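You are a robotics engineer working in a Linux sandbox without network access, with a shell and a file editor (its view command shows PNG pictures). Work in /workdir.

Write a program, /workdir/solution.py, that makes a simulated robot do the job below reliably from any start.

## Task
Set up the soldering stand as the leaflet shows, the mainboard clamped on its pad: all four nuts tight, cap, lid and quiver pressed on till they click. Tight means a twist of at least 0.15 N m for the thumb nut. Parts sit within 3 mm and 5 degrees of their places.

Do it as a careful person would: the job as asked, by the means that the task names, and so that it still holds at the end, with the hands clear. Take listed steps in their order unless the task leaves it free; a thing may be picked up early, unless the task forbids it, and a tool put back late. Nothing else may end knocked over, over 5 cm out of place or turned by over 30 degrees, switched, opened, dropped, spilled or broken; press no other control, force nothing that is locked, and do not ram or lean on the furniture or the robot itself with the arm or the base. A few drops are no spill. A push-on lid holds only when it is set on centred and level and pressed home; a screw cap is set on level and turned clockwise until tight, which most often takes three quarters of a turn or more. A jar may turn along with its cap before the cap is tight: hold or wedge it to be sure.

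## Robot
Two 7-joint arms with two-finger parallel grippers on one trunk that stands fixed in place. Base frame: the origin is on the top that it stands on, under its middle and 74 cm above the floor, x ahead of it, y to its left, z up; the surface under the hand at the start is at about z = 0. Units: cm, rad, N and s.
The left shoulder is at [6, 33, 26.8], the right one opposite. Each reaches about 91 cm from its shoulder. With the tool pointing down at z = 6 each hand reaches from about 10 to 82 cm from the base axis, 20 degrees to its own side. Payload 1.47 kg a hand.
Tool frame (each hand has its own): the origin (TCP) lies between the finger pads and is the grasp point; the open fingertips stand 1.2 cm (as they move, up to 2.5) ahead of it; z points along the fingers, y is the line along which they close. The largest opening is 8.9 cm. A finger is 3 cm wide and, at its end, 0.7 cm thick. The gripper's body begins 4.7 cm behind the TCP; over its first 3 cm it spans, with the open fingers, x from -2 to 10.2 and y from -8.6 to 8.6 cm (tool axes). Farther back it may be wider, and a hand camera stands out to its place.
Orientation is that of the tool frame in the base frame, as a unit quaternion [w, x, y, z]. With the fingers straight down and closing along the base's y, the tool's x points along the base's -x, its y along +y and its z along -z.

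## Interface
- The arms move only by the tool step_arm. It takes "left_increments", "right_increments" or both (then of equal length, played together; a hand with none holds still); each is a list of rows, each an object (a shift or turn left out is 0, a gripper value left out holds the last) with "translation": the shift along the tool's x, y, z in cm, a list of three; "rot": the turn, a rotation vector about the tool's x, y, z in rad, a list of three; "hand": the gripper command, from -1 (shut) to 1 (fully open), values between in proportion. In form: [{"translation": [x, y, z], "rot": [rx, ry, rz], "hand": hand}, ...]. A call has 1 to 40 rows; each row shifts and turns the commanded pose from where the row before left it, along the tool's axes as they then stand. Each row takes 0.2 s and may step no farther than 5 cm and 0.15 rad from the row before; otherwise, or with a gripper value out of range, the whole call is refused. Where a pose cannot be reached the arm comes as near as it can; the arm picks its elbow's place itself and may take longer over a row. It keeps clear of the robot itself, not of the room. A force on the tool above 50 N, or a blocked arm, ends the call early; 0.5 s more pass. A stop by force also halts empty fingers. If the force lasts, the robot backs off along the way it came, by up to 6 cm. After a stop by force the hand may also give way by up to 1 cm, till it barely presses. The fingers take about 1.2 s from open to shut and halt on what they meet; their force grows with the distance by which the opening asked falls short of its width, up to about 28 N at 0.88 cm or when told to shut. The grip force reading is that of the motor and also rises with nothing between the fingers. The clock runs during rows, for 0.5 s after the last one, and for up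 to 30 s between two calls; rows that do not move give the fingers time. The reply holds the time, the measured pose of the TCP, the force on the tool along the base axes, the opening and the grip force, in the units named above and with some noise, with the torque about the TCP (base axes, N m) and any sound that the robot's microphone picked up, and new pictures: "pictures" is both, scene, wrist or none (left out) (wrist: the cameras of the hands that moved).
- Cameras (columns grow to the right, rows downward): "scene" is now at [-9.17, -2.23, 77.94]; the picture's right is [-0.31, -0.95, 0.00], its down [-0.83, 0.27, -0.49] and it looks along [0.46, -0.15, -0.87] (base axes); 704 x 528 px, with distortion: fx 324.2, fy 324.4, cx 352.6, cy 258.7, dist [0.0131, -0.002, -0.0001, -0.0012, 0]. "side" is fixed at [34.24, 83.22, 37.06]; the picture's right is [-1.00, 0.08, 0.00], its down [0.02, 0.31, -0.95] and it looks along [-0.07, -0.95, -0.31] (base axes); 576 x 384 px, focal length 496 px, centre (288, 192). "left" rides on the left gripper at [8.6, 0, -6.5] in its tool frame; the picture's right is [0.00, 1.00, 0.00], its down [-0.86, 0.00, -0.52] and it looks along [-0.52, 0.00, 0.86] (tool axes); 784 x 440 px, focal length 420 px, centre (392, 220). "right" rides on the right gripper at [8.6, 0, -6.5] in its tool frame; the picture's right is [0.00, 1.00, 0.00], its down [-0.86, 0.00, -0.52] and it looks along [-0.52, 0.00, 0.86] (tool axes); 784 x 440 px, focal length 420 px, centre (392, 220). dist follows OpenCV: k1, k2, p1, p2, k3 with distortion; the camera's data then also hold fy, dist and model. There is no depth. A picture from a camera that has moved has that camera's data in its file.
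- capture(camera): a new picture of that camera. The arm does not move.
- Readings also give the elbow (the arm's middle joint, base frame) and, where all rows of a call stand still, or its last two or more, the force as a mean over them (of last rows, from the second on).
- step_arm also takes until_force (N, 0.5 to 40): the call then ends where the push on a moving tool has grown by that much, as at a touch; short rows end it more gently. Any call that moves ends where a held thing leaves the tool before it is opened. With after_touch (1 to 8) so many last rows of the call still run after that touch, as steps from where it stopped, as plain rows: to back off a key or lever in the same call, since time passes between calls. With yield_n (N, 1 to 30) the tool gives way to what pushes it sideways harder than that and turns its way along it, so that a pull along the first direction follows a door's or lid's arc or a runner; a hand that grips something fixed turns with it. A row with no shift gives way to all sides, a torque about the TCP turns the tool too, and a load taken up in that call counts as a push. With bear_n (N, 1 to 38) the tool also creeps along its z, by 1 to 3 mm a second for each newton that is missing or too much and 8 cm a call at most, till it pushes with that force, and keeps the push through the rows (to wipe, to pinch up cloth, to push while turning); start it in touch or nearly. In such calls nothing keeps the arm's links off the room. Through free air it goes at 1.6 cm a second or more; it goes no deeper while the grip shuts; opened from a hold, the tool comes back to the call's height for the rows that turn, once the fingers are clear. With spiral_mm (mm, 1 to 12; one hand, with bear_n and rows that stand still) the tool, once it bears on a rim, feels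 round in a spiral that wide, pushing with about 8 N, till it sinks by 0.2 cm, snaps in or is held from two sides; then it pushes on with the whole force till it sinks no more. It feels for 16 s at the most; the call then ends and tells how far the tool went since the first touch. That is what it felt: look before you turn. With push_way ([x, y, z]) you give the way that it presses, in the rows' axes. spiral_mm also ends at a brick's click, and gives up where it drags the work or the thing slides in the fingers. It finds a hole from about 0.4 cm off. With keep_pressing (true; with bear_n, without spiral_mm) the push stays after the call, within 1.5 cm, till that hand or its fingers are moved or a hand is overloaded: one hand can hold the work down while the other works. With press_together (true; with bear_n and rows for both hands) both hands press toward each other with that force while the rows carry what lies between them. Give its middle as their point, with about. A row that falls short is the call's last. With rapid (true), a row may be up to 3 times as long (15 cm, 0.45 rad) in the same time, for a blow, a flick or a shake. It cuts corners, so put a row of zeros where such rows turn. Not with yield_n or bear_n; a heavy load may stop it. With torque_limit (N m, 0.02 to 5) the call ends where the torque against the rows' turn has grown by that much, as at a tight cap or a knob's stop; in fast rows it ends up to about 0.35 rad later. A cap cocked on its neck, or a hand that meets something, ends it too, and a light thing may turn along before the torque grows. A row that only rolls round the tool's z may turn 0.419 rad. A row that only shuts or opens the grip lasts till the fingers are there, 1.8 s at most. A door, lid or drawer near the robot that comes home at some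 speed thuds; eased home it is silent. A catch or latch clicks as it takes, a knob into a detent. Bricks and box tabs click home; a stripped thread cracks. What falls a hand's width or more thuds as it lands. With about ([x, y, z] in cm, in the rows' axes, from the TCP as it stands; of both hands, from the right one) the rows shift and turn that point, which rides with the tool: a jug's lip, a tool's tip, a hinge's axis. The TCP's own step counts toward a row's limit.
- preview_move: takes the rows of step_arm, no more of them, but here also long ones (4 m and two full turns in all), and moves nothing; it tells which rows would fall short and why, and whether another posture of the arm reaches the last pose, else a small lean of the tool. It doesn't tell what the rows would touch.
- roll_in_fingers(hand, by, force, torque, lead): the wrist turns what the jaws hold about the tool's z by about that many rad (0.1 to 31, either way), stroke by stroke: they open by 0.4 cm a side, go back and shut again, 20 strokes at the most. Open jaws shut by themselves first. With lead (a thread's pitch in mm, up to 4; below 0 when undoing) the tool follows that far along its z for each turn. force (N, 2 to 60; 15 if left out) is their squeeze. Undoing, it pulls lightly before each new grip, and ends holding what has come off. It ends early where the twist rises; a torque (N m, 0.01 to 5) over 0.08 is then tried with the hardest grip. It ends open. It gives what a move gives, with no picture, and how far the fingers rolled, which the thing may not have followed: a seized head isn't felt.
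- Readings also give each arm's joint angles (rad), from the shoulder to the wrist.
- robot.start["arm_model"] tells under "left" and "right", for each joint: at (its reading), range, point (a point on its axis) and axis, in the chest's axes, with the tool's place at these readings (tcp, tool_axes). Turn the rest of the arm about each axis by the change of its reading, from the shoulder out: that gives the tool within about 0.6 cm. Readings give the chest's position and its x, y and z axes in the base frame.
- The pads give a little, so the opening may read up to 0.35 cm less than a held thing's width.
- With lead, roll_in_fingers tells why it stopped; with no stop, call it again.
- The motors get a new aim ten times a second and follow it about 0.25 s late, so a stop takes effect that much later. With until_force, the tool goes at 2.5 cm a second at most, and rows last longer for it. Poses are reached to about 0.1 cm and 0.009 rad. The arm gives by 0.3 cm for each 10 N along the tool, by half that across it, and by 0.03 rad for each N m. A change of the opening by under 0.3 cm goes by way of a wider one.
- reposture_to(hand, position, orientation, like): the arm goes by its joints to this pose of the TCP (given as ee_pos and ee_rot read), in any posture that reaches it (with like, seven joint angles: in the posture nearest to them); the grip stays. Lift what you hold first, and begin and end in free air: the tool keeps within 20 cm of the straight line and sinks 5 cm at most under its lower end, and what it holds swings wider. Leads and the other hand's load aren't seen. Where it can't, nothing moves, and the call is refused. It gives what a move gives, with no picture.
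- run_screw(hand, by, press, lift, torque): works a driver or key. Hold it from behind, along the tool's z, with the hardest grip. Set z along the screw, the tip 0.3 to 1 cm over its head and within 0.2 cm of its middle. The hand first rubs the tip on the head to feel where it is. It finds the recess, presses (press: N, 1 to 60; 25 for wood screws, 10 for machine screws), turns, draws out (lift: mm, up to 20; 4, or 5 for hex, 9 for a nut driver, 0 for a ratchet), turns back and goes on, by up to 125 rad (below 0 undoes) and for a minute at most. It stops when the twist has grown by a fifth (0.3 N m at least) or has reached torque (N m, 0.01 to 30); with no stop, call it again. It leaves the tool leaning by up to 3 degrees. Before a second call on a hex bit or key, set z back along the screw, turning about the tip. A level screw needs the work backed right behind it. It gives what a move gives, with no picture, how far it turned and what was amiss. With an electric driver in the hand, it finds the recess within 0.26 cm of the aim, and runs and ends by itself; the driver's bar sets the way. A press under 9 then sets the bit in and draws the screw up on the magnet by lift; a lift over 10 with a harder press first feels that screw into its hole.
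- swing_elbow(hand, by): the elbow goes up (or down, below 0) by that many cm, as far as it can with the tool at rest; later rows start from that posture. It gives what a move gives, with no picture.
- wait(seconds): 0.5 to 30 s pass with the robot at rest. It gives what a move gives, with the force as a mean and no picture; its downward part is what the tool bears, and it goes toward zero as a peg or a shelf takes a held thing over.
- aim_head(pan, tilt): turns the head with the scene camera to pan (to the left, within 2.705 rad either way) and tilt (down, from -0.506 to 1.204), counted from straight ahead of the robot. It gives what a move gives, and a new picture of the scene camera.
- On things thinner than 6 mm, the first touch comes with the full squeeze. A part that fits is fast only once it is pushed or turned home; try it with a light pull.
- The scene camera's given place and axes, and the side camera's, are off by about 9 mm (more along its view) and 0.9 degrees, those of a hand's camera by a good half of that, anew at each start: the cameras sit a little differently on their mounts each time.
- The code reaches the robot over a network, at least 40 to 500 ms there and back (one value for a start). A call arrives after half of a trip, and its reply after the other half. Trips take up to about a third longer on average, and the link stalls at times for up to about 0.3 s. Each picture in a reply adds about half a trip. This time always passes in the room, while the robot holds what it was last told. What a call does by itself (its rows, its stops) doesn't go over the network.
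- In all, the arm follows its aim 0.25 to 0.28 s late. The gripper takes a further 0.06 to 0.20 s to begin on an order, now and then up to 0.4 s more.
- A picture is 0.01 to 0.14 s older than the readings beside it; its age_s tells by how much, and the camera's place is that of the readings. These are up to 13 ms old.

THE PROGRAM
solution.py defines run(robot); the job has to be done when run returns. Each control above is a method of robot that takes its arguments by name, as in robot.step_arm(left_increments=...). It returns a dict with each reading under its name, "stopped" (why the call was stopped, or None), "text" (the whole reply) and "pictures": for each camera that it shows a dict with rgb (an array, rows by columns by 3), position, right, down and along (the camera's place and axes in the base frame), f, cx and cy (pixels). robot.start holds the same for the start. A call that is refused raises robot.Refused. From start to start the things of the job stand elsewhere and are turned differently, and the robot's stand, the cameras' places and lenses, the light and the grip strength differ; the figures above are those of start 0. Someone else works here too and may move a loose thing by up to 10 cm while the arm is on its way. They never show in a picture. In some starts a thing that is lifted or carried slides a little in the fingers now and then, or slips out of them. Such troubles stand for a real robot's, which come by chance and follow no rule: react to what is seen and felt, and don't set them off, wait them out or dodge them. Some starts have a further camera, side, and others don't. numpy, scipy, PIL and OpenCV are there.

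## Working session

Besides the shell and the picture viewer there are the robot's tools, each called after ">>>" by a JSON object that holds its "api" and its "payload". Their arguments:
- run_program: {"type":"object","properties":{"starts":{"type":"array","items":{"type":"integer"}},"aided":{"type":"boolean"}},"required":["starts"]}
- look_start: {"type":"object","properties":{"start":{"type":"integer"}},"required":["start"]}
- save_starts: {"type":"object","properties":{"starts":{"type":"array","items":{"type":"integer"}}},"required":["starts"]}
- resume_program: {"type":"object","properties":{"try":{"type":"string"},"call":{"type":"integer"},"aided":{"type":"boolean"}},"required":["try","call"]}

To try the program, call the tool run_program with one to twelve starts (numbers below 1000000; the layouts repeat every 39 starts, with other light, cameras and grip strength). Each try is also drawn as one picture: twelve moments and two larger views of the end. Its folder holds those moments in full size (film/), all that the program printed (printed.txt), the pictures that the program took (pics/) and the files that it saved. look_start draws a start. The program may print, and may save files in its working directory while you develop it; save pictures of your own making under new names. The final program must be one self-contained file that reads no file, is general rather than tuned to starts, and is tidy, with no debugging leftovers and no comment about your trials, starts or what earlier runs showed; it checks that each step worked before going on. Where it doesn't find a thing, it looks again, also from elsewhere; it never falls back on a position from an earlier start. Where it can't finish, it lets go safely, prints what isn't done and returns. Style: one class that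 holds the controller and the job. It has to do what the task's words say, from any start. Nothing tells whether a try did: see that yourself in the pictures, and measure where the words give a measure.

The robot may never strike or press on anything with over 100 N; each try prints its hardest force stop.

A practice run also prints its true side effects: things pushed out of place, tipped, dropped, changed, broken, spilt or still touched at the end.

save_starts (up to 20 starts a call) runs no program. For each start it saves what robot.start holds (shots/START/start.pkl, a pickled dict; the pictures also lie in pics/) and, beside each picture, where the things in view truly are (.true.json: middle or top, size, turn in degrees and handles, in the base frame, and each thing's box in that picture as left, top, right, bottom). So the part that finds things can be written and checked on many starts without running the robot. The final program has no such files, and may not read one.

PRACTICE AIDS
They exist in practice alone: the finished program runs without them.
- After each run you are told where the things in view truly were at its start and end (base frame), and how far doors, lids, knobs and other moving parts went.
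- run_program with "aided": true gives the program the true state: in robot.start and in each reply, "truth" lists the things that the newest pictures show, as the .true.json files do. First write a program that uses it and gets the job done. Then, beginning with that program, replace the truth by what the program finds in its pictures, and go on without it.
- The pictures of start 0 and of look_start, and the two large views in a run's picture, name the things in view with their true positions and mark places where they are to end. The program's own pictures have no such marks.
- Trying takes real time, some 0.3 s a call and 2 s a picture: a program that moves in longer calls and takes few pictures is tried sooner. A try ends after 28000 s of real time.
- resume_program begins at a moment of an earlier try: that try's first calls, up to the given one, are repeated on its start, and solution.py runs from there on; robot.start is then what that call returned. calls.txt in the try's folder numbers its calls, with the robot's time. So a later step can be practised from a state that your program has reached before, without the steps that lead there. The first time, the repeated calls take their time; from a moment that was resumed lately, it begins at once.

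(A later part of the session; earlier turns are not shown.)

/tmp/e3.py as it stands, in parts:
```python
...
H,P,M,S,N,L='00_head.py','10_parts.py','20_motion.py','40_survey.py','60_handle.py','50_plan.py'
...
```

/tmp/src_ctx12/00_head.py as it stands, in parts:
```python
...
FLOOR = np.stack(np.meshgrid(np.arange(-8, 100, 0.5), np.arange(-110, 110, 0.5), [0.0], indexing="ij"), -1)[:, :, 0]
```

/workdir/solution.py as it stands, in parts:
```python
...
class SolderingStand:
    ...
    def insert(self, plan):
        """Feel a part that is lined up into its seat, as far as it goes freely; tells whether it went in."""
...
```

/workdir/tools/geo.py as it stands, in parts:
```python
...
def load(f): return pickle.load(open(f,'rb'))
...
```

```bash
cd /workdir; cat src/40_survey.py
```

```text
    # ------------------------------------------------------------ looking round

    def obstacles(self, but=None, near=None, feet=True):
        """Solids of all that stands on the bench, or of that near a point."""
        solids = joined([FEET if feet else NOTHING, self.trays, self.racks, self.others(but, self.held)])
        if near is None:
            return solids
        size = np.hypot(np.linalg.norm(solids["half"], axis=1), solids["height"])
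        return solids[np.linalg.norm(solids["pose"][:, :2, 3] - near[:2], axis=1) < size + 17]

    def hand_gap(self, poses, width, solids):
        """For each tool pose, the least distance of the hand from the bench and from some solids."""
        poses = np.reshape(poses, (-1, 4, 4))
        points = hand_points(width) @ poses[:, :3, :3].transpose(0, 2, 1) + poses[:, None, :3, 3]
        return np.minimum(distance_to(solids, points), points[..., 2] - self.level).min(1)

    def setbacks(self, arm, poses):
        """For each tool pose, how often one much like it has not worked out."""
        counts = np.zeros(len(poses))
        for pose in (pose for whose, pose in self.shunned if whose == arm):
            alike = np.linalg.norm(poses[:, :3, :3] - pose[:3, :3], axis=(1, 2)) < 0.6
            counts += (np.linalg.norm(poses[:, :3, 3] - pose[:3, 3], axis=1) < 3.0) * np.where(alike, 1.0, 0.3)
        return counts

    def arms_for(self, point):
        """Both arms, first the one to which a point lies handier."""
        return sorted(ARMS, key=lambda arm: 7 * self.parked(arm)
                      + abs(np.linalg.norm(point[:2] - self.chains[arm].points[0, :2]) - 40))

    @staticmethod
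    def aimed(point, yaw, lean, distance):
        """The tool pose whose camera looks at a point from a distance."""
        pose = hand_down((0, 0, 0), yaw, lean)
        return shifted(pose, point - carry(pose @ CAMERA_MOUNT, (0, -0.06 * distance, distance)))

    def vantages(self, arm, point, distance, count, apart, leans=(0.0, 0.5, 0.9, -0.25), but=None):
        """Some poses that the arm can take to see a point from ways well apart."""
        outward = np.arctan2(*(point - self.chains[arm].points[0])[1::-1])
        solids, chosen = self.obstacles(but, point), []
        for lean, more in [(lean, more) for more in (0, 6, 14) for lean in leans]:
            for turn in (1.9, 4.4, 3.14, 0.9, 5.4, 2.5, 3.8, 1.4, 4.9, 0.4, 5.9):
                pose = self.aimed(point, outward + turn + np.pi, lean, distance + more)
                eye = (pose @ CAMERA_MOUNT)[:3, 3]
                if (all(apart(pose @ CAMERA_MOUNT, other @ CAMERA_MOUNT) for other in chosen)
                        and self.setbacks(arm, pose[None])[0] < 0.9
                        and self.on_bench(point + UP, eye) and ray_hits(solids, eye, point[None] + UP - eye).min(initial=9) > 0.9
                        and self.hand_gap([pose, self.overhead(arm, pose)], OPEN, self.obstacles(near=point)).min() > 2.0
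                        and self.posture(arm, [self.overhead(arm, pose), pose])[1] > 0.8):
                    chosen.append(pose)
                    if len(chosen) == count:
                        return chosen
        return chosen

    def views_from(self, arm, poses):
        if poses and self.width(arm) < OPEN - 0.5 and not len(self.load[arm]):
            self.rise(arm)
            self.grip(arm, OPEN)
        return [self.look(arm) for pose in poses if self.travel(arm, pose, pictures="wrist")]

    def views_on(self, point, but=None, distance=21.0):
        """Two close views of a point, or as many as can be had."""
        def apart(one, other):
            return one[:3, 2] @ other[:3, 2] < 0.82

        views = []
        for arm in self.arms_for(point):
            poses = self.vantages(arm, point, distance, 2, apart, but=but)
            views += self.views_from(arm, poses[:2 - len(views)])
            if len(views) == 2:
                break
        return views

    def sweep(self, aside=0.0):
        """Pictures straight down from high up, along the whole workplace."""
        views = []
        for y in self.room.right + np.linspace(18, BENCH_WIDTH - 4, 7):
            point = np.array([self.room.back - 41 + aside, y, 0.0])
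            for arm in self.arms_for(point) if abs(y) > 15 else [ARMS[int(y < 0)], ARMS[int(y >= 0)]]:
                got = self.views_from(arm, [self.aimed(point, np.pi / 2, CAMERA_LEAN, 46.0)])
                views += got
                if got:
                    break
        return views

    def map_mat(self, views):
        """Let the hand cameras' view of the mat, and so of the room, replace the head's."""
        seen, mat = np.zeros((2, *self.mat.shape), bool)
        for view in views:
            shows = self.visible(view, FLOOR.reshape(-1, 3)).reshape(mat.shape)
            seen |= shows
            mat |= shows & (self.likeness(self.sample(view.colours, self.pixels(view, FLOOR)), "mat") > 0.5)
        self.mat = np.where(seen, ndimage.binary_opening(mat, np.ones((3, 3))), self.mat)
        self.room = self.room_from(self.mat)

    def calibrate(self, arm):
        """Find how a hand's camera sits on its mount, from pictures of the base taken at many angles."""
        def apart(one, other):
            return np.linalg.norm(turn_of(one @ inverse(other))) > 0.85

        middle = self.middle(self.base)
        poses = self.vantages(arm, middle, 23.0, 4, apart, leans=(0.0, 0.3))
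        poses += self.vantages(arm, middle, 25.0, 6 - len(poses), apart, leans=(1.0, 0.7))
        outward = np.arctan2(*(middle - self.chains[arm].points[0])[1::-1])
        poses.sort(key=lambda pose: (np.arctan2(pose[1, 0], pose[0, 0]) - outward + np.pi) % (2 * np.pi))
        return self.solve_mount(self.views_from(arm, poses))

    def solve_mount(self, views):
        pose, loose = self.base.pose, (self.base.pose, np.eye(4), np.array([0, 0, 10, 2e4, 2e4, 0]))
        fits = [self.fit(BASE, pose, [view], reaches=(1.8, 1.4, 1.0, 0.6, 0.4, 0.2, 0.1), prior=loose) for view in views]
        matches = [self.match(BASE, own, view, NOTHING, 0.1) for view, (own, met) in zip(views, fits) if met > 0.45]
        self.note("calibration", [round(met, 2) for _, met in fits])
        if len(matches) < 3:
            return False
        for span in (60.0, 12.0, 4.0):
            for match in matches:
                match.span = span
            pose = self.adjust(BASE, pose, matches, calibrate=True)
        for reach in (0.3, 0.15, 0.1):
            pose = self.adjust(BASE, pose, [self.match(BASE, pose, view, NOTHING, reach) for view in views], calibrate=True)
        met = self.fit(BASE, pose, views, reaches=())[1]
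        self.note(views[0].arm, "mount", self.mount[views[0].arm][:3, 3].round(2), turn_of(self.mount[views[0].arm]).round(4),
                  "base", pose[:3, 3].round(3), turn_of(pose).round(4), round(met, 2))
        if met > 0.5:
            self.level = (pose[2, 3] + self.level * len(self.calibrated)) / (1 + len(self.calibrated))
            self.base.pose = laid_flat(pose, self.level)
            self.calibrated.add(views[0].arm)
        return met > 0.5

    def take_stock(self, views):
        """Find the trays and the parts in the views of a sweep."""
        for kind in KINDS[1:]:
            hidden = self.solids_of(self.things)
            for thing in self.find(kind, views, hidden, kind.count):
                if kind in TRAYS:
                    fits = [(*self.identify(tray, views, self.middle(thing), hidden), tray) for tray in TRAYS]
                    pose, _, tray = max(fits, key=lambda fit: fit[1])
                    self.trays = joined([self.trays, placed(tray.solids, laid_flat(pose, self.level))])
                else:
                    self.things.append(thing)
                    if thing.score > SURE and carry(thing.pose, kind.hull)[:, 2].min() > kind.lies - 0.4:
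                        self.racks = joined([self.racks, placed(kind.rack, thing.pose)])

    def level_under(self, point):
        """The height of the mat or the tray under a point."""
        return TRAY_TOP if distance_to(self.trays, np.r_[point[:2], self.level + TRAY_TOP / 2]) < 0 else 0.0

    def settled(self, kind, pose):
        """A fitted pose, laid flat where it is nearly so.

        A round part is turned to show its tilt about its own y or, lying flat, to face away from the nearer arm's foot.
        """
        if kind.reversible and pose[2, 2] < 0:
            pose = pose @ kind.same[len(kind.same) // 2]
        for level in [self.level_under(pose[:3, 3])] + [kind.lies] * bool(len(kind.rack)):
            flat = laid_flat(pose, self.level + level - kind.hull[:, 2].min())
            rises = (carry(pose, kind.hull) - carry(flat, kind.hull))[:, 2]
            if np.ptp(rises) < 0.34 and abs(rises.mean()) < 0.25:
                flat = shifted(flat, (carry(pose, kind.middle) - carry(flat, kind.middle)) * [1, 1, 0])
                x, y, _ = min(flat[:3, 3] - FEET["pose"][:, :3, 3], key=np.linalg.norm)
                return flat if kind.fold else frame(flat[:3, 3], UP * np.arctan2(y, x))
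        return pose if kind.fold else pose @ frame(turn=UP * np.arctan2(pose[2, 1], pose[2, 0]))

    def others(self, *things):
        return self.solids_of(other for other in self.things if all(other is not thing for thing in things))

    def dressed_base(self):
        """The base's kind, with what is seated on it hiding its paint and its edges."""
        worn = placed(self.solids_of(thing for thing in self.things if thing.seat), inverse(self.base.pose))
        worn["paint"], worn["skip"] = "", "S"
        return SimpleNamespace(**dict(vars(BASE), solids=joined([BASE.solids, worn])))

    def forget(self, thing):
        self.things = [other for other in self.things if other is not thing]

    def relocate(self, thing, pose):
        """Note a thing's new pose; the base takes along what is seated on it."""
        for other in self.things if thing is self.base else ():
            if other.seat:
                other.pose = pose @ inverse(thing.pose) @ other.pose
        thing.pose = pose

    def locate(self, thing):
        """Look closely at where a thing should be, and round about; tells whether it was found."""
        kind, pose, hidden = self.dressed_base(), thing.pose, NOTHING
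        if thing is not self.base:
            kind, hidden = thing.kind, self.solids_of(other for other in self.things if other is not thing
                                                      and (other.seen or other.score > max(SURE, thing.score)))
        for _ in range(2):
            middle = carry(pose, kind.middle)
            views = self.views_on(middle, thing, max(21.0, 2.2 * kind.size))
            pose, thing.score = self.identify(kind, views, middle, hidden, known=pose)
            self.note("locate", kind.name, pose[:3, 3].round(2), round(np.degrees(tilt_of(pose))), round(thing.score, 2))
            if thing.score > SURE:
                self.relocate(thing, self.settled(kind, pose))
                thing.seen, own = True, self.solids_of([thing])
                self.things = [other for other in self.things if other is thing or other is self.base or other.seat
                               or (distance_to(own, carry(other.pose, other.kind.cores)) < 0).mean(1).max() < 0.2]
                return True
            nearby = self.find(kind, views, hidden, 1)
            if not nearby or nearby[0].score < SURE - 0.1:
                break
            pose = nearby[0].pose
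        return False

    def check_neighbours(self, thing):
        """Look closely at what seems to be in a thing's way, and forget what is not there."""
        for other in list(self.things):
            near = np.linalg.norm(self.middle(other) - self.middle(thing)) < thing.kind.size + other.kind.size + 5
            if near and other is not thing and other is not self.base and not other.seat and not self.locate(other):
                self.forget(other)

    def find_base(self):
        """Look for the base where it was, or else all over the workplace."""
        if self.locate(self.base):
            return True
        for aside in SWEEPS:
            for found in self.find(self.dressed_base(), self.sweep(aside), NOTHING, 1):
                self.relocate(self.base, found.pose)
                if self.locate(self.base):
                    return True
        return False

    def seek(self, seat):
        """A loose part for a seat, looked at closely; None if several sweeps show none."""
        kind, place = seat.kind, self.seat_pose(seat)[:3, 3]
        for aside in (None, *SWEEPS):
            if aside is None:
                guesses = [thing for thing in self.things if thing.kind is kind and thing.seat is None]
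            else:
                sure = self.solids_of(thing for thing in self.things if thing.seat or thing.score > SURE + 0.1)
                guesses = self.find(kind, self.sweep(aside), sure, 4)
            for thing in sorted(guesses, key=lambda thing: 0.2 * thing.misses - thing.score
                                - 9 * (np.linalg.norm(thing.pose[:3, 3] - place) < kind.size + 2)):
                self.forget(thing)
                if self.locate(thing):
                    self.things.append(thing)
                    return thing
        return None
```

```bash
cd /workdir; cat src/00_head.py | sed -n 1,60p; grep -n "def on_bench" -A12 src/*.py | cut -d- -f3- ; grep -n "def room_from" -A26 src/*.py | cut -d- -f3-; grep -n "def room_gap" -A14 src/*.py | cut -d- -f3-; cat > /tmp/m.py <<'EOF'
import pickle,numpy as np,cv2,sys
sys.path.insert(0,'/workdir')
import solution as S
ims=[]
for n in (190,191,193,189,179,186):
    st=pickle.load(open(f'/workdir/runs/024_start{n}/state1.pkl','rb'));print(n,{k:round(float(v),1) if np.ndim(v)==0 else np.round(v,1) for k,v in st['room'].items()})
    m=st['mat'].astype(np.uint8)*200;ims.append(np.pad(m[::-1,::-1],2,constant_values=100))
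print(S.FLOOR.shape,S.FLOOR[0,0],S.FLOOR[-1,-1])
cv2.imwrite('/workdir/view/a.png',np.vstack([np.hstack(ims[:3]),np.hstack(ims[3:])]))
EOF
python3 /tmp/m.py
```

```text
"""Set up the soldering stand as its leaflet shows.

The head camera measures the room; the hand cameras find the parts by colour
and fit solid models to their edges.  Lengths are cm, angles rad, forces N, and
poses are 4 x 4 matrices in the robot's base frame unless said otherwise.
"""
import re
from collections import namedtuple
from itertools import product
from types import SimpleNamespace

import cv2
import numpy as np
from scipy import ndimage
from scipy.spatial.transform import Rotation

ARMS = ("left", "right")
UP = np.array([0.0, 0.0, 1.0])


def frame(position=(0, 0, 0), turn=(0, 0, 0)):
    """Pose from a position and a rotation vector."""
    pose = np.eye(4)
    pose[:3, :3] = cv2.Rodrigues(np.array(turn, float))[0]
    pose[:3, 3] = position
    return pose


def inverse(pose):
    out = np.eye(4)
    out[:3, :3] = pose[:3, :3].T
    out[:3, 3] = -pose[:3, :3].T @ pose[:3, 3]
    return out


def carry(pose, points):
    return np.asarray(points, float) @ pose[:3, :3].T + pose[:3, 3]


def shifted(pose, shift):
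    return frame(shift) @ pose


def turn_of(pose):
    return Rotation.from_matrix(pose[:3, :3]).as_rotvec()


def unit(vector):
    return vector / (np.linalg.norm(vector, axis=-1, keepdims=True) + 1e-12)


def wrap(angle):
    return (angle + np.pi) % (2 * np.pi) - np.pi


def tilt_of(pose):
    return np.arccos(np.clip(pose[2, 2], -1, 1))


def yaw_of(pose):
src/30_vision.py:347:    def on_bench(self, spot, eye):
        """Whether a spot seen from the eye is at this workplace, and no part of the room or the robot."""
        sight = spot + np.linspace(0, 1, 25)[:, None] * (eye - spot)
        return (self.room_gap(sight).min() > 1.0 and self.column_gap(sight).min() > 0.8
                and spot[0] > -2 and spot[1] < self.room.right + BENCH_WIDTH)

    def find(self, kind, views, hidden, count):
        """The best few things of a kind in the views."""
        results = [self.identify(kind, views, spot, hidden) for spot in self.spots(kind, views, hidden)[:count + 10]]
        things = []
        for pose, score in sorted(results, key=lambda result: -result[1]):
            self.note("   ", kind.name, pose[:3, 3].round(1), round(np.degrees(tilt_of(pose))), round(score, 2))
            thing = SimpleNamespace(kind=kind, pose=pose, score=score, seat=None, seen=False, misses=0,
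src/20_motion.py:458:    def room_from(mat):
        xs, ys = FLOOR[:, 0, 0], FLOOR[0, :, 1]
        labels, _ = ndimage.label(mat)
        sizes = np.bincount(labels.ravel())
        mat = mat & (sizes[labels] > 400)
        back = xs[np.flatnonzero(mat.sum(1) > 20).max()]
        right = ys[np.flatnonzero(mat.sum(0) > 30).min()]
        row = np.searchsorted(xs, back - 14)
        covered, _ = ndimage.label(~mat[row - 2:row + 20].any(0) & (ys > right))
        easels = []
        for (span,) in ndimage.find_objects(covered):
            if span.stop - span.start < 40:
                continue
            fronts = [xs[np.flatnonzero(column).max()] for column in mat[:row, span].T if column.any()]
            if not fronts:
                continue
            front = max(np.percentile(fronts, 60), back - 27)
            edge = np.searchsorted(xs, front + 2.0)
            sides = np.flatnonzero(~mat[edge:edge + 3, span].any(0)) + span.start
            easels.append((front, ys[sides.min()], ys[sides.max()]))
        return SimpleNamespace(back=back, right=right, easels=easels)

src/20_motion.py:105:    def room_gap(self, points):
        """Distance of points from the walls and the easels."""
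        x, y, z = np.moveaxis(points, -1, 0)
        gap = np.minimum(self.room.back - x, y - self.room.right)
        for front, low, high in self.room.easels:
            ahead = (front + EASEL_SLOPE * z - x) / np.hypot(1, EASEL_SLOPE)
            outside = np.stack([ahead, np.maximum(low - y, y - high), z - EASEL_HEIGHT])
            gap = np.minimum(gap, np.linalg.norm(np.maximum(outside, 0), axis=0)
                             + np.minimum(outside.max(0), 0))
        return gap

    @staticmethod
    def column_gap(points, margins=0.0):
        off, along = points[..., None, :] - COLUMNS[:, :3], COLUMNS[:, 3:6] - COLUMNS[:, :3]
        share = np.clip((off * along).sum(-1) / (along ** 2).sum(1), 0, 1)
190 {'back': 75.0, 'right': -64.0, 'easels': array([[ 53.5, -23. ,  18. ],
       [ 54. ,  61. , 105.5]])}
191 {'back': 75.0, 'right': -74.0, 'easels': array([[ 53.5, -20.5,  20.5],
       [ 53. ,  49. ,  92. ]])}
193 {'back': 75.0, 'right': -54.5, 'easels': array([[ 54. , -13. ,  28. ],
       [ 52.5,  69. , 109.5]])}
189 {'back': 74.0, 'right': -74.0, 'easels': array([[ 53. , -32.5,  10. ],
       [ 52. ,  50. ,  91. ]])}
179 {'back': 75.5, 'right': -64.0, 'easels': array([[ 54. , -17.5,  24. ],
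       [ 53.5,  61. , 105. ]])}
186 {'back': 70.0, 'right': -70.0, 'easels': array([[ 48.5, -40. ,   2. ],
       [ 50. ,  55. ,  99.5]])}
(216, 440, 3) [  -8. -110.    0.] [ 99.5 109.5   0. ]
```

View /workdir/runs/024_start190/film.png

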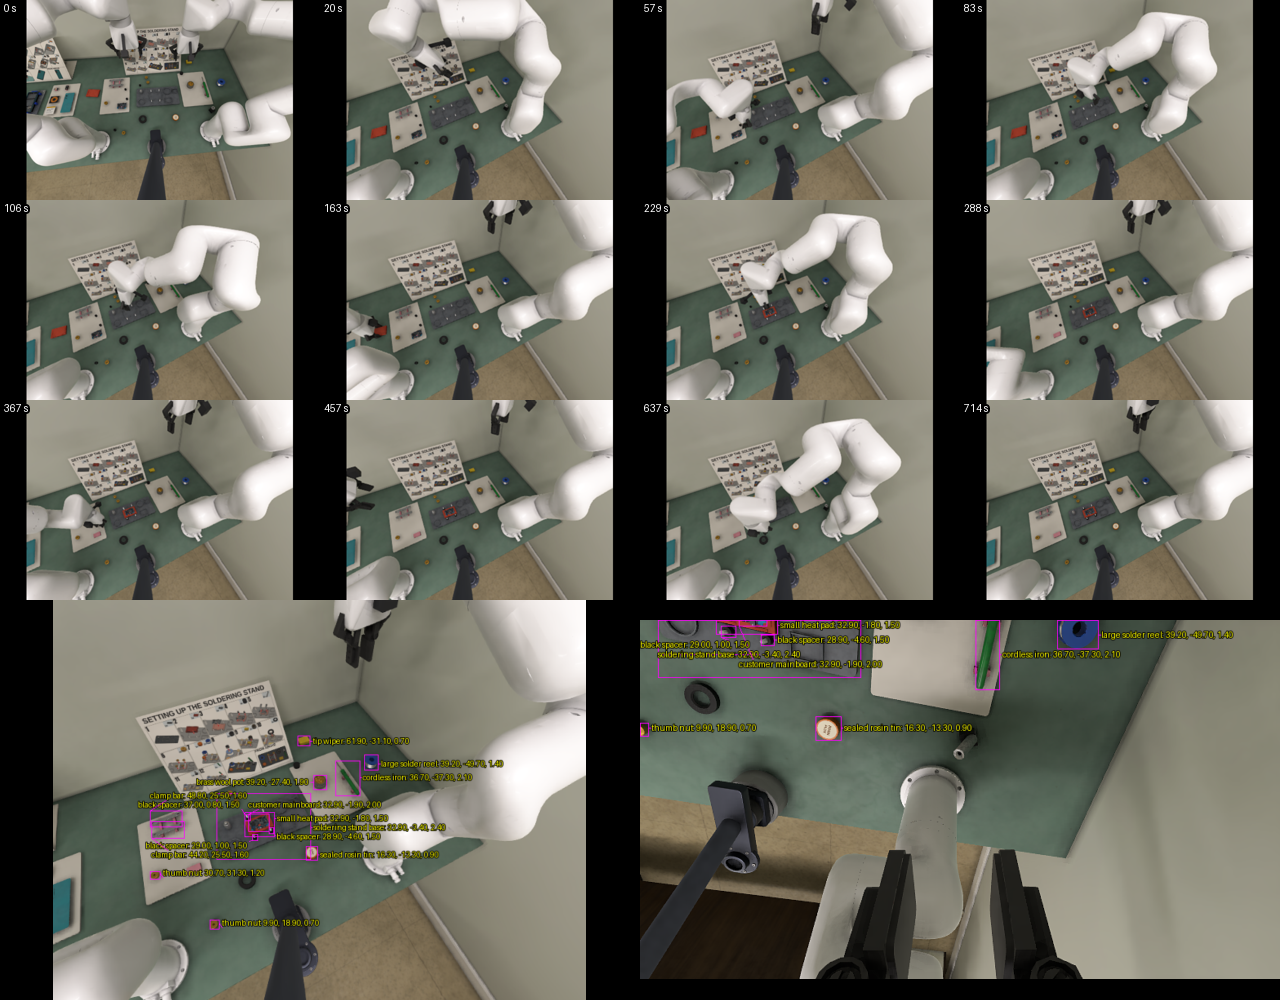

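```bash
cd /workdir; grep -n "BENCH_WIDTH" src/*.py | cut -c1-170; sed -n '/===== 18 /,$p' runs/024_start179/printed.txt | grep -v POSTURE | cut -c1-175 | head -90
```

```text
src/00_head.py:120:BENCH_WIDTH = 116.0
src/30_vision.py:351:                and spot[0] > -2 and spot[1] < self.room.right + BENCH_WIDTH)
src/40_survey.py:77:        for y in self.room.right + np.linspace(18, BENCH_WIDTH - 4, 7):
1845.2 #527 ===== 18 quiver
1858.0 #533 locate quiver [ 32.25 -32.56   0.65] 0 0.8
1858.0 #533 plan quiver right detour 0.17 [ 0.   -0.    4.72] lean 0 slants [0, 0] to [ 60.  -48.    0.1] 0 
1868.1 #536 follow quiver [-0.01 -0.   -0.  ] 0.019 0.85
1875.8 #540 hold quiver [-0.1   0.02  3.83] change [-0.06  0.02 -0.  ] [0.    0.    0.018] 0.61
1903.0 #553 locate quiver [ 60.06 -48.03   0.11] 0 0.72
1903.0 #553 plan quiver right detour 0.17 [ 0.   -0.    4.72] lean 0 slants [0, 0] to [ 46.  -52.    0.1] 0 
1912.8 #556 follow quiver [-0.01 -0.02 -0.  ] -0.001 0.79
1919.7 #559 hold quiver [-0.    0.02  3.76] change [-0.05  0.02 -0.  ] [ 0.    -0.     0.015] 0.55
1924.7 #560 FELL quiver [ 45.9 -52.    0.1] from 4.4
1939.4 #568 locate quiver [ 49.29 -54.67   0.21] 0 0.06
1939.4 #568     quiver [ 59.4 -52.1   2.3] 115 0.7
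1939.4 #568     quiver [ 59.4 -52.1   2.3] 115 0.7
1939.4 #568     quiver [ 59.4 -52.1   2.3] 114 0.65
1939.4 #568     quiver [ 59.4 -52.1   2.3] 114 0.65
1939.4 #568     quiver [ 59.9 -52.5   1.6] 94 0.39
1939.4 #568     quiver [ 43.4 -38.5   1.6] 93 0.21
1939.4 #568     quiver [ 34.1 -41.7   1.6] 79 0.14
1959.9 #575 locate quiver [ 59.36 -52.     2.23] 115 0.72
1959.9 #575 plan quiver right detour 1.95 [ 1.22 -0.    1.35] lean 110 slants [9, 9] to [ 42.8 -52.2   2.2] 115 
1975.5 #579 follow quiver [-0.01 -0.05 -0.  ] -0.003 0.73
1982.2 #582 hold quiver [0.29 0.01 1.64] change [-0.1  0.  -0. ] [-0.     0.004 -0.012] 0.65
2009.3 #595 locate quiver [ 42.94 -52.12   2.31] 115 0.75
2009.3 #595 plan quiver right detour 1.83 [ 1.22 -0.    1.35] lean 110 slants [9, 9] to [ 60.8 -48.2   2.3] 115 
2022.5 #598 follow quiver [-0.01 -0.01 -0.  ] 0.001 0.77
2029.2 #601 hold quiver [0.32 0.   1.64] change [-0.05  0.    0.  ] [-0.     0.002 -0.007] 0.65
2055.9 #613 locate quiver [ 60.84 -48.29   2.28] 115 0.75
2055.9 #613 plan quiver right detour 5.34 [-1.28  0.    2.22] lean 80 slants [36, 70] to [ 42.8 -52.    0.3] 10 
2069.5 #616 follow quiver [-0.07  0.06 -0.  ] -0.005 0.82
2076.7 #619 hold quiver [-0.38  0.04  2.01] change [-0.03  0.04  0.  ] [-0.001 -0.002  0.004] 0.81
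2114.2 #637 locate quiver [ 42.83 -52.03   0.14] 1 0.67
2114.2 #637 plan quiver right detour 0.18 [ 0.   -0.    4.72] lean 0 slants [0, 0] to [ 60.  -48.    0.1] 0 
2125.6 #641 follow quiver [-0.04  0.02 -0.  ] -0.005 0.73
2132.3 #644 hold quiver [-0.02  0.02  3.81] change [-0.05  0.02 -0.  ] [0.    0.001 0.018] 0.51
2137.1 #645 FELL quiver [ 60.  -48.1   0.1] from 4.4
2138.0 #647 ODD step_arm approach<travel<set_down<att stopped in row 1 (right hand): the held thing left the tool; the commanded pose is now the measured one
2151.6 #653 locate quiver [ 58.14 -49.02   0.14] 0 0.72
2151.6 #653 plan quiver right detour 0.11 [ 0.   -0.    4.72] lean 0 slants [0, 0] to [ 44.  -52.    0.1] 0 
2161.1 #656 follow quiver [-0.06  0.03 -0.  ] 0.002 0.78
2167.9 #659 hold quiver [-0.03  0.02  3.76] change [-0.01  0.02 -0.  ] [0.    0.    0.023] 0.53
2193.9 #672 locate quiver [ 44.1  -51.95   0.13] 0 0.7
2193.9 #672 plan quiver right detour 0.17 [ 0.   -0.    4.72] lean 0 slants [0, 0] to [ 60.  -48.    0.1] 0 
2205.0 #676 follow quiver [-0.08 -0.02  0.  ] 0.009 0.69
2211.7 #679 hold quiver [0.03 0.02 3.82] change [-0.01  0.02 -0.  ] [0.    0.    0.016] 0.56
2223.9 #685 FAILED 18 quiver 
Not done: quiver, iron
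2227.2 #687 RESULT undone ['quiver', 'iron']
                                                                                                                                                                               
```

```bash
cd /workdir; cat tools/t_st.py; sed -n 1,112p src/50_plan.py; sed -n 108,128p src/00_head.py
```

```text
from t_rec import *
# t_st.py run:K[:x,y] ... = plan seat K from a run's state, with 3 shuns
for a in sys.argv[1:]:
    run,k,*xy=a.split(':');s,L,view=replay(run,f'state{k}.pkl');s.note=lambda *a:None;seat=SEATS[int(k)];s.shunned=[]
    c=[t for t in s.things if t.kind is seat.kind and t.seat is None]
    t=min(c,key=lambda t:np.linalg.norm(t.pose[:2,3]-eval(xy[0]))) if xy else max(c,key=lambda t:t.score)
    t.pose=s.settled(t.kind,t.pose);print(a,t.kind.name,t.pose[:3,3].round(1))
    for i in range(3):
        t0=time.time();p=s.plan_direct(t,seat);d=s.plan_detour(t,seat) if p is None or p.cost>4.5 else None
        print('  ',show(p),p and inverse(p.hold)[:3,3].round(2),'|',show(d),f'{time.time()-t0:.0f}s',flush=True);p=d or p
        if p is None: break
        s.shunned.append((p.arm,p.start@p.hold))

    # --------------------------------------------------------- planning grasps

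    @staticmethod
    def holds(kind, any_way):
        """Ways to hold a part, best first: their cost, the grip's width and the tool's pose in the part's frame."""
        found = []
        for rank, grip in enumerate(kind.grips):
            leans, offsets, reaches = grip.leans, grip.offsets, grip.reaches
            if any_way:
                leans, offsets = {*range(-180, 180, 10), *leans}, {0.0, 0.7, -0.7, 1.1, -1.1, *offsets}
                reaches = sorted({*reaches, 0.4, 0.7}, reverse=True)
            fingers = hand_points(grip.width + 0.4) + UP * (fingertip(grip.width) - fingertip(grip.width + 0.4))
            for lean, offset, reach in product(leans, offsets, reaches):
                hold = (hand_down(UP * grip.height, grip.spin, np.radians(lean))
                        @ frame((-offset, 0, reach - fingertip(grip.width))))
                cost = 0.4 * abs(offset) + (1.5 if any_way else 4.5) * (reaches[0] - reach) + 0.15 * rank
                cost += 2.0 * (grip.width > OPEN - 1.0)
                if distance_to(kind.solids, carry(hold, fingers)).min() > 0:
                    found.append((cost + (0 if any_way else 0.15 * leans.index(lean)), grip.width, hold))
        return sorted(found, key=lambda entry: entry[0])

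    def pose_costs(self, poses, widths, solids, need=0.07):
        """What speaks against each tool pose: its slant and a lack of room for the hand; inf if there is none."""
        costs = np.full(len(poses), np.inf)
        slant = np.arccos(np.clip(-poses[:, 2, 2], -1, 1))
        fair = np.flatnonzero((slant < 1.33) & (np.abs(poses[:, 2, 1]) < 0.55) & (poses[:, 2, 0] > -0.6))
        for width, above in [*product(widths, [0.0]), *product([max(widths)], (2.0, HOVER))]:
            if len(fair):
                fair = fair[self.hand_gap(frame(above * UP) @ poses[fair], width, solids) > need]
        if len(fair):
            room = self.hand_gap(frame(0.3 * UP) @ poses[fair], max(widths), solids)
            costs[fair] = 1.5 * slant[fair] + 2 * np.abs(poses[fair, 2, 1]) + 4 * np.maximum(0, 0.4 - room)
        return costs

    def handiest(self, arm, poses, costs, lift, known):
        """The cheapest of some tool poses that the arm can take, coming from lift off it: its cost and index."""
        outward = poses[:, :2, 3] - self.chains[arm].points[0, :2]
        costs = (costs + 3 * self.setbacks(arm, poses) + 0.15 * (1 - (poses[:, :2, 0] * unit(outward)).sum(1))
                 + 0.04 * np.maximum(0, self.span(arm, poses) - 52))
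        balls = HAND_BALLS[:, :3] @ poses[:, :3, :3].transpose(0, 2, 1) + poses[:, None, :3, 3]
        gaps = np.minimum(self.column_gap(balls, SELF_MARGINS[arm]), self.room_gap(balls)) - HAND_BALLS[:, 3]
        costs += np.where(gaps.min(1) < 0.3, np.inf, 0.6 * np.maximum(0, 2.6 - gaps.min(1)))
        best = np.inf, None
        for k in np.argsort(costs):
            if costs[k] >= best[0]:
                break
            key = (arm, *np.round(poses[k, :3, 3] / 2.5), *np.round(poses[k, :3, :3].ravel() * 12))
            if key not in known:
                hover = shifted(poses[k], lift)
                known[key] = self.posture(arm, [self.overhead(arm, hover), hover, poses[k]])[1]
            if known[key] > 0.3:
                best = min(best, (costs[k] + 0.4 * max(0.0, 1.5 - known[key]), k))
        return best

    def put_costs(self, thing, seat, puts, width, need=0.07):
        """As pose_costs, for letting go of a thing in a seat or, with none, on the mat."""
        lifted = frame(UP * (seat.drop if seat else 0.2)) @ puts
        return self.pose_costs(lifted, (width, min(OPEN, width + 0.8)), self.obstacles(thing, puts[0, :3, 3]), need)

    def lead_in(self, seat):
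        """From where a part ends to where it is sighted before it goes there."""
        return UP * HOVER if seat is None else self.seat_pose(seat)[:3, 2] * (seat.entry + 1.5)

    def plan(self, thing, seat, goals, arms, any_way=False):
        """The best way to take a thing with one hand and put it down, or None.

        goals gives the poses it may end in, and their costs, for an arm and a way to hold it.
        """
        kind, best, known = thing.kind, None, {}
        starts = thing.pose @ kind.same
        here = self.obstacles(thing, self.middle(thing))
        for cost, width, hold in self.holds(kind, any_way):
            if best and cost >= best.cost - 0.3:
                break
            picks = starts @ hold
            openings = [(self.pose_costs(picks, (width, opening), here) + 0.5 * (width + 1.4 - opening), opening)
                        for opening in np.minimum(OPEN, (width + 1.4, width + 0.7))]
            pick_costs = np.min([costs for costs, _ in openings], axis=0)
            for rank, arm in enumerate(arms):
                least, limit = cost + 0.1 * rank, best.cost if best else np.inf
                if least + pick_costs.min() >= limit:
                    continue
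                pick_cost, i = self.handiest(arm, picks, pick_costs, UP * HOVER, known)
                if least + pick_cost >= limit:
                    continue
                for ends, extra in goals(arm, hold):
                    costs = extra + self.put_costs(thing, seat, ends @ hold, width)
                    costs += ROLL_COST * (kind is NUT) * (self.span(arm, ends) < ROLL_SPAN)
                    put_cost, j = self.handiest(arm, ends @ hold, costs, self.lead_in(seat), known)
                    if least + pick_cost + put_cost < limit:
                        best = SimpleNamespace(cost=least + pick_cost + put_cost, arm=arm, seat=seat, width=width,
                                               opening=min(openings, key=lambda entry: entry[0][i])[1],
                                               start=starts[i], hold=hold, end=ends[j])
                        break
        return best

    def seat_pose(self, seat):
        return self.base.pose @ seat.pose

    def seat_poses(self, seat):
        return self.seat_pose(seat) @ spins(seat.kind.fold or 24)

    def hands_for(self, thing):
        return [arm for arm in self.arms_for(self.middle(thing)) if arm in self.calibrated]

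    def plan_direct(self, thing, seat):
        return self.plan(thing, seat, lambda arm, hold: [(self.seat_poses(seat), 0.0)], self.hands_for(thing))

    def best_end(self, thing, seat, arm, width, hold, need=0.07):
        """The cost of bringing a part, held in some way, into its seat, and how it is then turned."""
        ends = self.seat_poses(seat)
# Capsules (from, to, radius): the foot and shoulder of each arm, and the head's column.
COLUMNS = np.array([(6, 33, 0, 6, 33, 20, 5.3), (6, 33, 24, 6, 33, 27, 7.5),
                    (6, -33, 0, 6, -33, 20, 5.3), (6, -33, 24, 6, -33, 27, 7.5),
                    (0, 0, 0, 0, 0, 8, 7.0), (0, 0, 10, -14, 0, 75, 3.5)])
# The robot keeps each arm so much farther from these than the balls need; likewise
# either hand from the shoulders, and one arm from the other.
SELF_MARGINS = dict(left=(2.6, -1.0, 2.6, 4.5, 0.0, 0.0), right=(2.6, 4.5, 2.6, -1.0, 0.0, 0.0))
SHOULDER_MARGINS = (0.0, 1.0, 0.0, 1.0, 0.0, 0.0)
ARM_MARGIN = 4.0
# An easel leans back by this much for each cm of its height.
EASEL_SLOPE, EASEL_HEIGHT = 0.46, 32.0

BENCH_WIDTH = 116.0
SWEEPS = (0.0, -11.0, 9.0)
HOVER = 4.5
SLANTS = np.vstack([np.zeros(3), 0.4 * spins(12)[:, :3, 0], 0.8 * spins(12)[:, :3, 0]])
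CARRY_HEIGHTS = (4.4, 5.8, 7.2, 9.0)
LIKELY, SURE = 0.4, 0.56
# A model is compared with a picture on so many cells each way, and slid across it by so many.
CELLS, SLIDE = 20, 9
FLOOR = np.stack(np.meshgrid(np.arange(-8, 100, 0.5), np.arange(-110, 110, 0.5), [0.0], indexing="ij"), -1)[:, :, 0]
```

```bash
cd /workdir; sed -n 1,104p src/20_motion.py; sed -n 116,215p src/20_motion.py
```

```text
class SolderingStand:
    """The controller of both arms and the job they do."""

    def __init__(self, robot):
        self.robot = robot
        self.now = robot.start
        self.chains = {arm: self.read_chain(arm) for arm in ARMS}
        for arm in ARMS:
            self.chains[arm].parked = self.balls(arm, np.r_[REST, 0])
        self.room = self.mat = self.base = None
        self.trays = self.racks = NOTHING
        self.offset = {arm: np.zeros(3) for arm in ARMS}
        self.mount = {arm: np.eye(4) for arm in ARMS}
        self.standoffs = {arm: [] for arm in ARMS}
        self.calibrated = set()
        self.tint = {}
        self.things = []
        self.load = {arm: np.zeros((0, 3)) for arm in ARMS}
        self.held = self.grasp = None
        self.base_checked = False
        self.fallen = set()
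        self.aim = {}
        self.trail = {arm: [] for arm in ARMS}
        self.level, self.skyline = 0.0, 8.5
        self.shunned = []
        self.popped = None

    # ------------------------------------------------------------ kinematics

    def read_chain(self, arm):
        """Joint axes, tool pose and covering balls of the upright arm."""
        model = self.robot.start["arm_model"][arm]
        moved = frame(self.robot.start["chest position"])
        points, axes = [], []
        for point, axis, angle in zip(model["point"], model["axis"], model["at"]):
            axis = unit(np.array(axis, float))
            points.append(carry(moved, point))
            axes.append(moved[:3, :3] @ axis)
            moved = moved @ frame(point, -angle * axis) @ frame(-np.array(point))
        tool = frame(model["tcp"], Rotation.from_matrix(np.transpose(model["tool_axes"])).as_rotvec())
        tool = moved @ tool
        balls = {link: np.array(rows, float) + [*points[0], 0] for link, rows in LINK_BALLS.items()}
        balls[7] = np.c_[carry(tool, HAND_BALLS[:, :3]), HAND_BALLS[:, 3]]
        limits = np.array(model["range"]) + [0.05, -0.05]
        # The wrist is never to bend back, toward the bench, nor to fold up on the forearm.
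        limits[5] = 0.1, 2.75
        return SimpleNamespace(points=np.array(points), axes=np.array(axes), tool=tool, balls=balls, limits=limits)

    def links(self, arm, joints):
        """How each link has moved from the upright arm."""
        chain = self.chains[arm]
        moved = [np.eye(4)]
        for point, axis, angle in zip(chain.points, chain.axes, joints):
            step = frame(turn=angle * axis)
            step[:3, 3] = point - step[:3, :3] @ point
            moved.append(moved[-1] @ step)
        return np.array(moved)

    def tool_at(self, arm, joints):
        return self.links(arm, joints)[7] @ self.chains[arm].tool

    def span(self, arm, poses):
        """How far out from an arm's shoulder the tool is."""
        return np.linalg.norm(poses[..., :2, 3] - self.chains[arm].points[0, :2], axis=-1)

    def balls(self, arm, joints):
        moved = self.links(arm, joints)
        return np.vstack([np.c_[carry(moved[link], rows[:, :3]), rows[:, 3]]
                          for link, rows in self.chains[arm].balls.items()])

    def seed(self, arm, pose, swivel, back):
        """Rough elbow-up joints for a pose."""
        chain = self.chains[arm]
        wrist = carry(pose, (0, 0, -24.7)) - chain.points[0]
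        stretch = np.clip(np.hypot(*wrist[:2]) / 60, 0.2, 1.1)
        joints = np.array([np.arctan2(wrist[1], wrist[0]) * chain.axes[0, 2] - swivel, 1.7 * stretch - 1.1,
                           swivel, 3.3 - 1.9 * stretch, 0, 0.9, 0])
        if back:
            joints[[1, 3, 4, 5]] = back, 3.0, swivel, 1.2
        joints[6] = (yaw_of(inverse(self.tool_at(arm, joints)) @ pose)
                     * np.sign(chain.axes[6] @ chain.tool[:3, 2]))
        return joints

    def solve(self, arm, pose, seed, held=None):
        """Joints near the seed that give a tool pose, or None; one of them may be held as it is."""
        chain = self.chains[arm]
        joints = np.array(seed, float)
        free = np.arange(7) != held
        for _ in range(20):
            moved = self.links(arm, joints)
            tool = moved[7] @ chain.tool
            error = np.r_[pose[:3, 3] - tool[:3, 3], 30 * turn_of(pose @ inverse(tool))]
            if np.abs(error).max() < 0.01:
                joints[::2] = wrap(joints[::2])
                return joints if ((joints > chain.limits[:, 0]) & (joints < chain.limits[:, 1])).all() else None
            axes = np.einsum("nij,nj->ni", moved[:7, :3, :3], chain.axes)
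            points = np.einsum("nij,nj->ni", moved[:7, :3, :3], chain.points) + moved[:7, :3, 3]
            rates = np.c_[np.cross(axes, tool[:3, 3] - points), 30 * axes][free].T
            step = np.linalg.solve(rates.T @ rates + 0.5 * np.eye(free.sum()), rates.T @ error)
            joints[free] += step / max(1.0, np.abs(step).max() / 0.5)
        return None

    # -------------------------------------------------------------- clearance

    @staticmethod
    def column_gap(points, margins=0.0):
        off, along = points[..., None, :] - COLUMNS[:, :3], COLUMNS[:, 3:6] - COLUMNS[:, :3]
        share = np.clip((off * along).sum(-1) / (along ** 2).sum(1), 0, 1)
        return (np.linalg.norm(off - share[..., None] * along, axis=-1) - COLUMNS[:, 6] - margins).min(-1)

    def clearance(self, arm, joints, parked=False):
        """Least distance of the arm from the room, the things and the other arm, as it is or parked."""
        balls = self.balls(arm, joints)
        points, radii = balls[:, :3], balls[:, 3]
        other = self.other(arm)
        theirs = self.chains[other].parked if parked else self.balls(other, self.joints(other))
        gaps = [np.linalg.norm(points[:, None] - theirs[:, :3], axis=2) - theirs[:, 3] - radii[:, None] - ARM_MARGIN,
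                self.column_gap(points[2:], SELF_MARGINS[arm]) - radii[2:],
                self.column_gap(points[-len(HAND_BALLS):], SHOULDER_MARGINS) - HAND_BALLS[:, 3],
                points[:, 2] - radii + np.where(radii < 5, 1.0, -0.5)]
        if self.room:
            gaps.append(self.room_gap(points) - np.where(radii > 5, 1.3, 1.0) * radii)
        low = (radii > 4.4) & (points[:, 2] - radii < self.skyline + 2)
        if low.any():
            gaps.append(distance_to(self.obstacles(), points[low]) - radii[low])
        return min(gap.min() for gap in gaps)

    @staticmethod
    def cramped(joints):
        """Whether the arm, leaning back or folded up with its elbow turned inward, would meet the robot's body."""
        _, back, swivel, fold = joints[:4]
        return (back < -0.95 and swivel > 0.2) or (swivel > -0.3 and fold > 3.06 - 0.1 * max(swivel, 0.0))

    def posture(self, arm, poses):
        """Joints for each of some poses near each other, in the clearest posture; and its clearance."""
        best, gap = None, 0.0
        spans = [np.linalg.norm(carry(pose, (0, 0, -24.7)) - self.chains[arm].points[0]) for pose in poses]
        for swivel, back in SWIVELS * int(max(spans) < 75) + FOLDS * int(min(spans) < 24):
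            way = [self.solve(arm, poses[-1], self.seed(arm, poses[-1], swivel, back), 1 if back else 2)]
            while way[0] is not None and len(way) < len(poses):
                way.insert(0, self.solve(arm, poses[-1 - len(way)], way[0]))
            if way[0] is not None and np.abs(np.diff(way, axis=0)).max(initial=0) < 2.2 and not any(map(self.cramped, way)):
                least = min(self.clearance(arm, joints, parked=True) for joints in way)
                least = min(least, 1.0) if back else least
                if least > gap + (0 if best is None else 0.7):
                    best, gap = way, least
                if gap > 1.5:
                    break
        return best, gap

    def underside(self, arm, pose):
        """The height of the lowest point of the fingers and their load."""
        return pose[2, 3] + (self.load[arm] @ pose[2, :3]).min(initial=-2.8)

    def headroom(self, arm, pose):
        """How far the tool and its load are above the height at which they pass over everything."""
        return self.underside(arm, pose) - self.skyline - 2.7

    def way_is_free(self, arm, start, end, floor, need):
        """Whether the joints may go straight from start to end, with no less headroom than floor."""
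        shares = np.linspace(0, 1, 4 + int(10 * np.abs(end - start).max()))[1:]
        for share in np.r_[shares[::3], shares[1::3], shares[2::3]]:
            joints = start + share * (end - start)
            tool = self.tool_at(arm, joints)
            lowest = min(self.headroom(arm, tool), self.balls(arm, joints)[:, 2].min() - self.skyline - 5.5)
            if lowest < floor or self.clearance(arm, joints) < need:
                return False
            load = carry(tool, self.load[arm])
            if len(load) and min(self.room_gap(load).min(), self.column_gap(load).min()) < need:
                return False
        return True

    def route(self, arm, start, end):
        """Postures to pass on a free way from start to end, or None."""
        floor = min(-2.0, *(self.headroom(arm, self.tool_at(arm, q)) - 1.0 for q in (start, end)))
        need = min(1.0, *(self.clearance(arm, q) - 0.3 for q in (start, end)))
        if self.way_is_free(arm, start, end, floor, need):
            return [end]
        dice = np.random.default_rng(0)
        trees = [[[start]], [[end]]]
        for attempt in range(600):
            grown, facing = trees[attempt % 2], trees[1 - attempt % 2]
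            detour = dice.normal(size=7) * (0.15 + attempt / 600) * [1, 1, 0.3, 1, 0, 0.3, 1]
            detour[5] -= detour[1] + detour[3]
            aim = np.clip(start + dice.random() * (end - start) + detour, *self.chains[arm].limits.T)
            branch = min(grown, key=lambda way: np.abs(way[-1] - aim).sum())
            if not self.way_is_free(arm, branch[-1], aim, floor, need):
                continue
            grown.append(branch + [aim])
            for twig in (facing[0], min(facing, key=lambda way: np.abs(way[-1] - aim).sum())):
                if self.way_is_free(arm, aim, twig[-1], floor, need):
                    way = grown[-1] + twig[::-1]
                    return self.shortened(arm, way[::-1] if attempt % 2 else way, floor, need)
        return None

    def shortened(self, arm, way, floor, need):
        kept, at = [], 0
        while at < len(way) - 1:
            at = next(k for k in range(len(way) - 1, at, -1)
                      if k == at + 1 or self.way_is_free(arm, way[at], way[k], floor, need))
            kept.append(way[at])
        return kept

    def level_legs(self, arm, start, end, splits=4):
```

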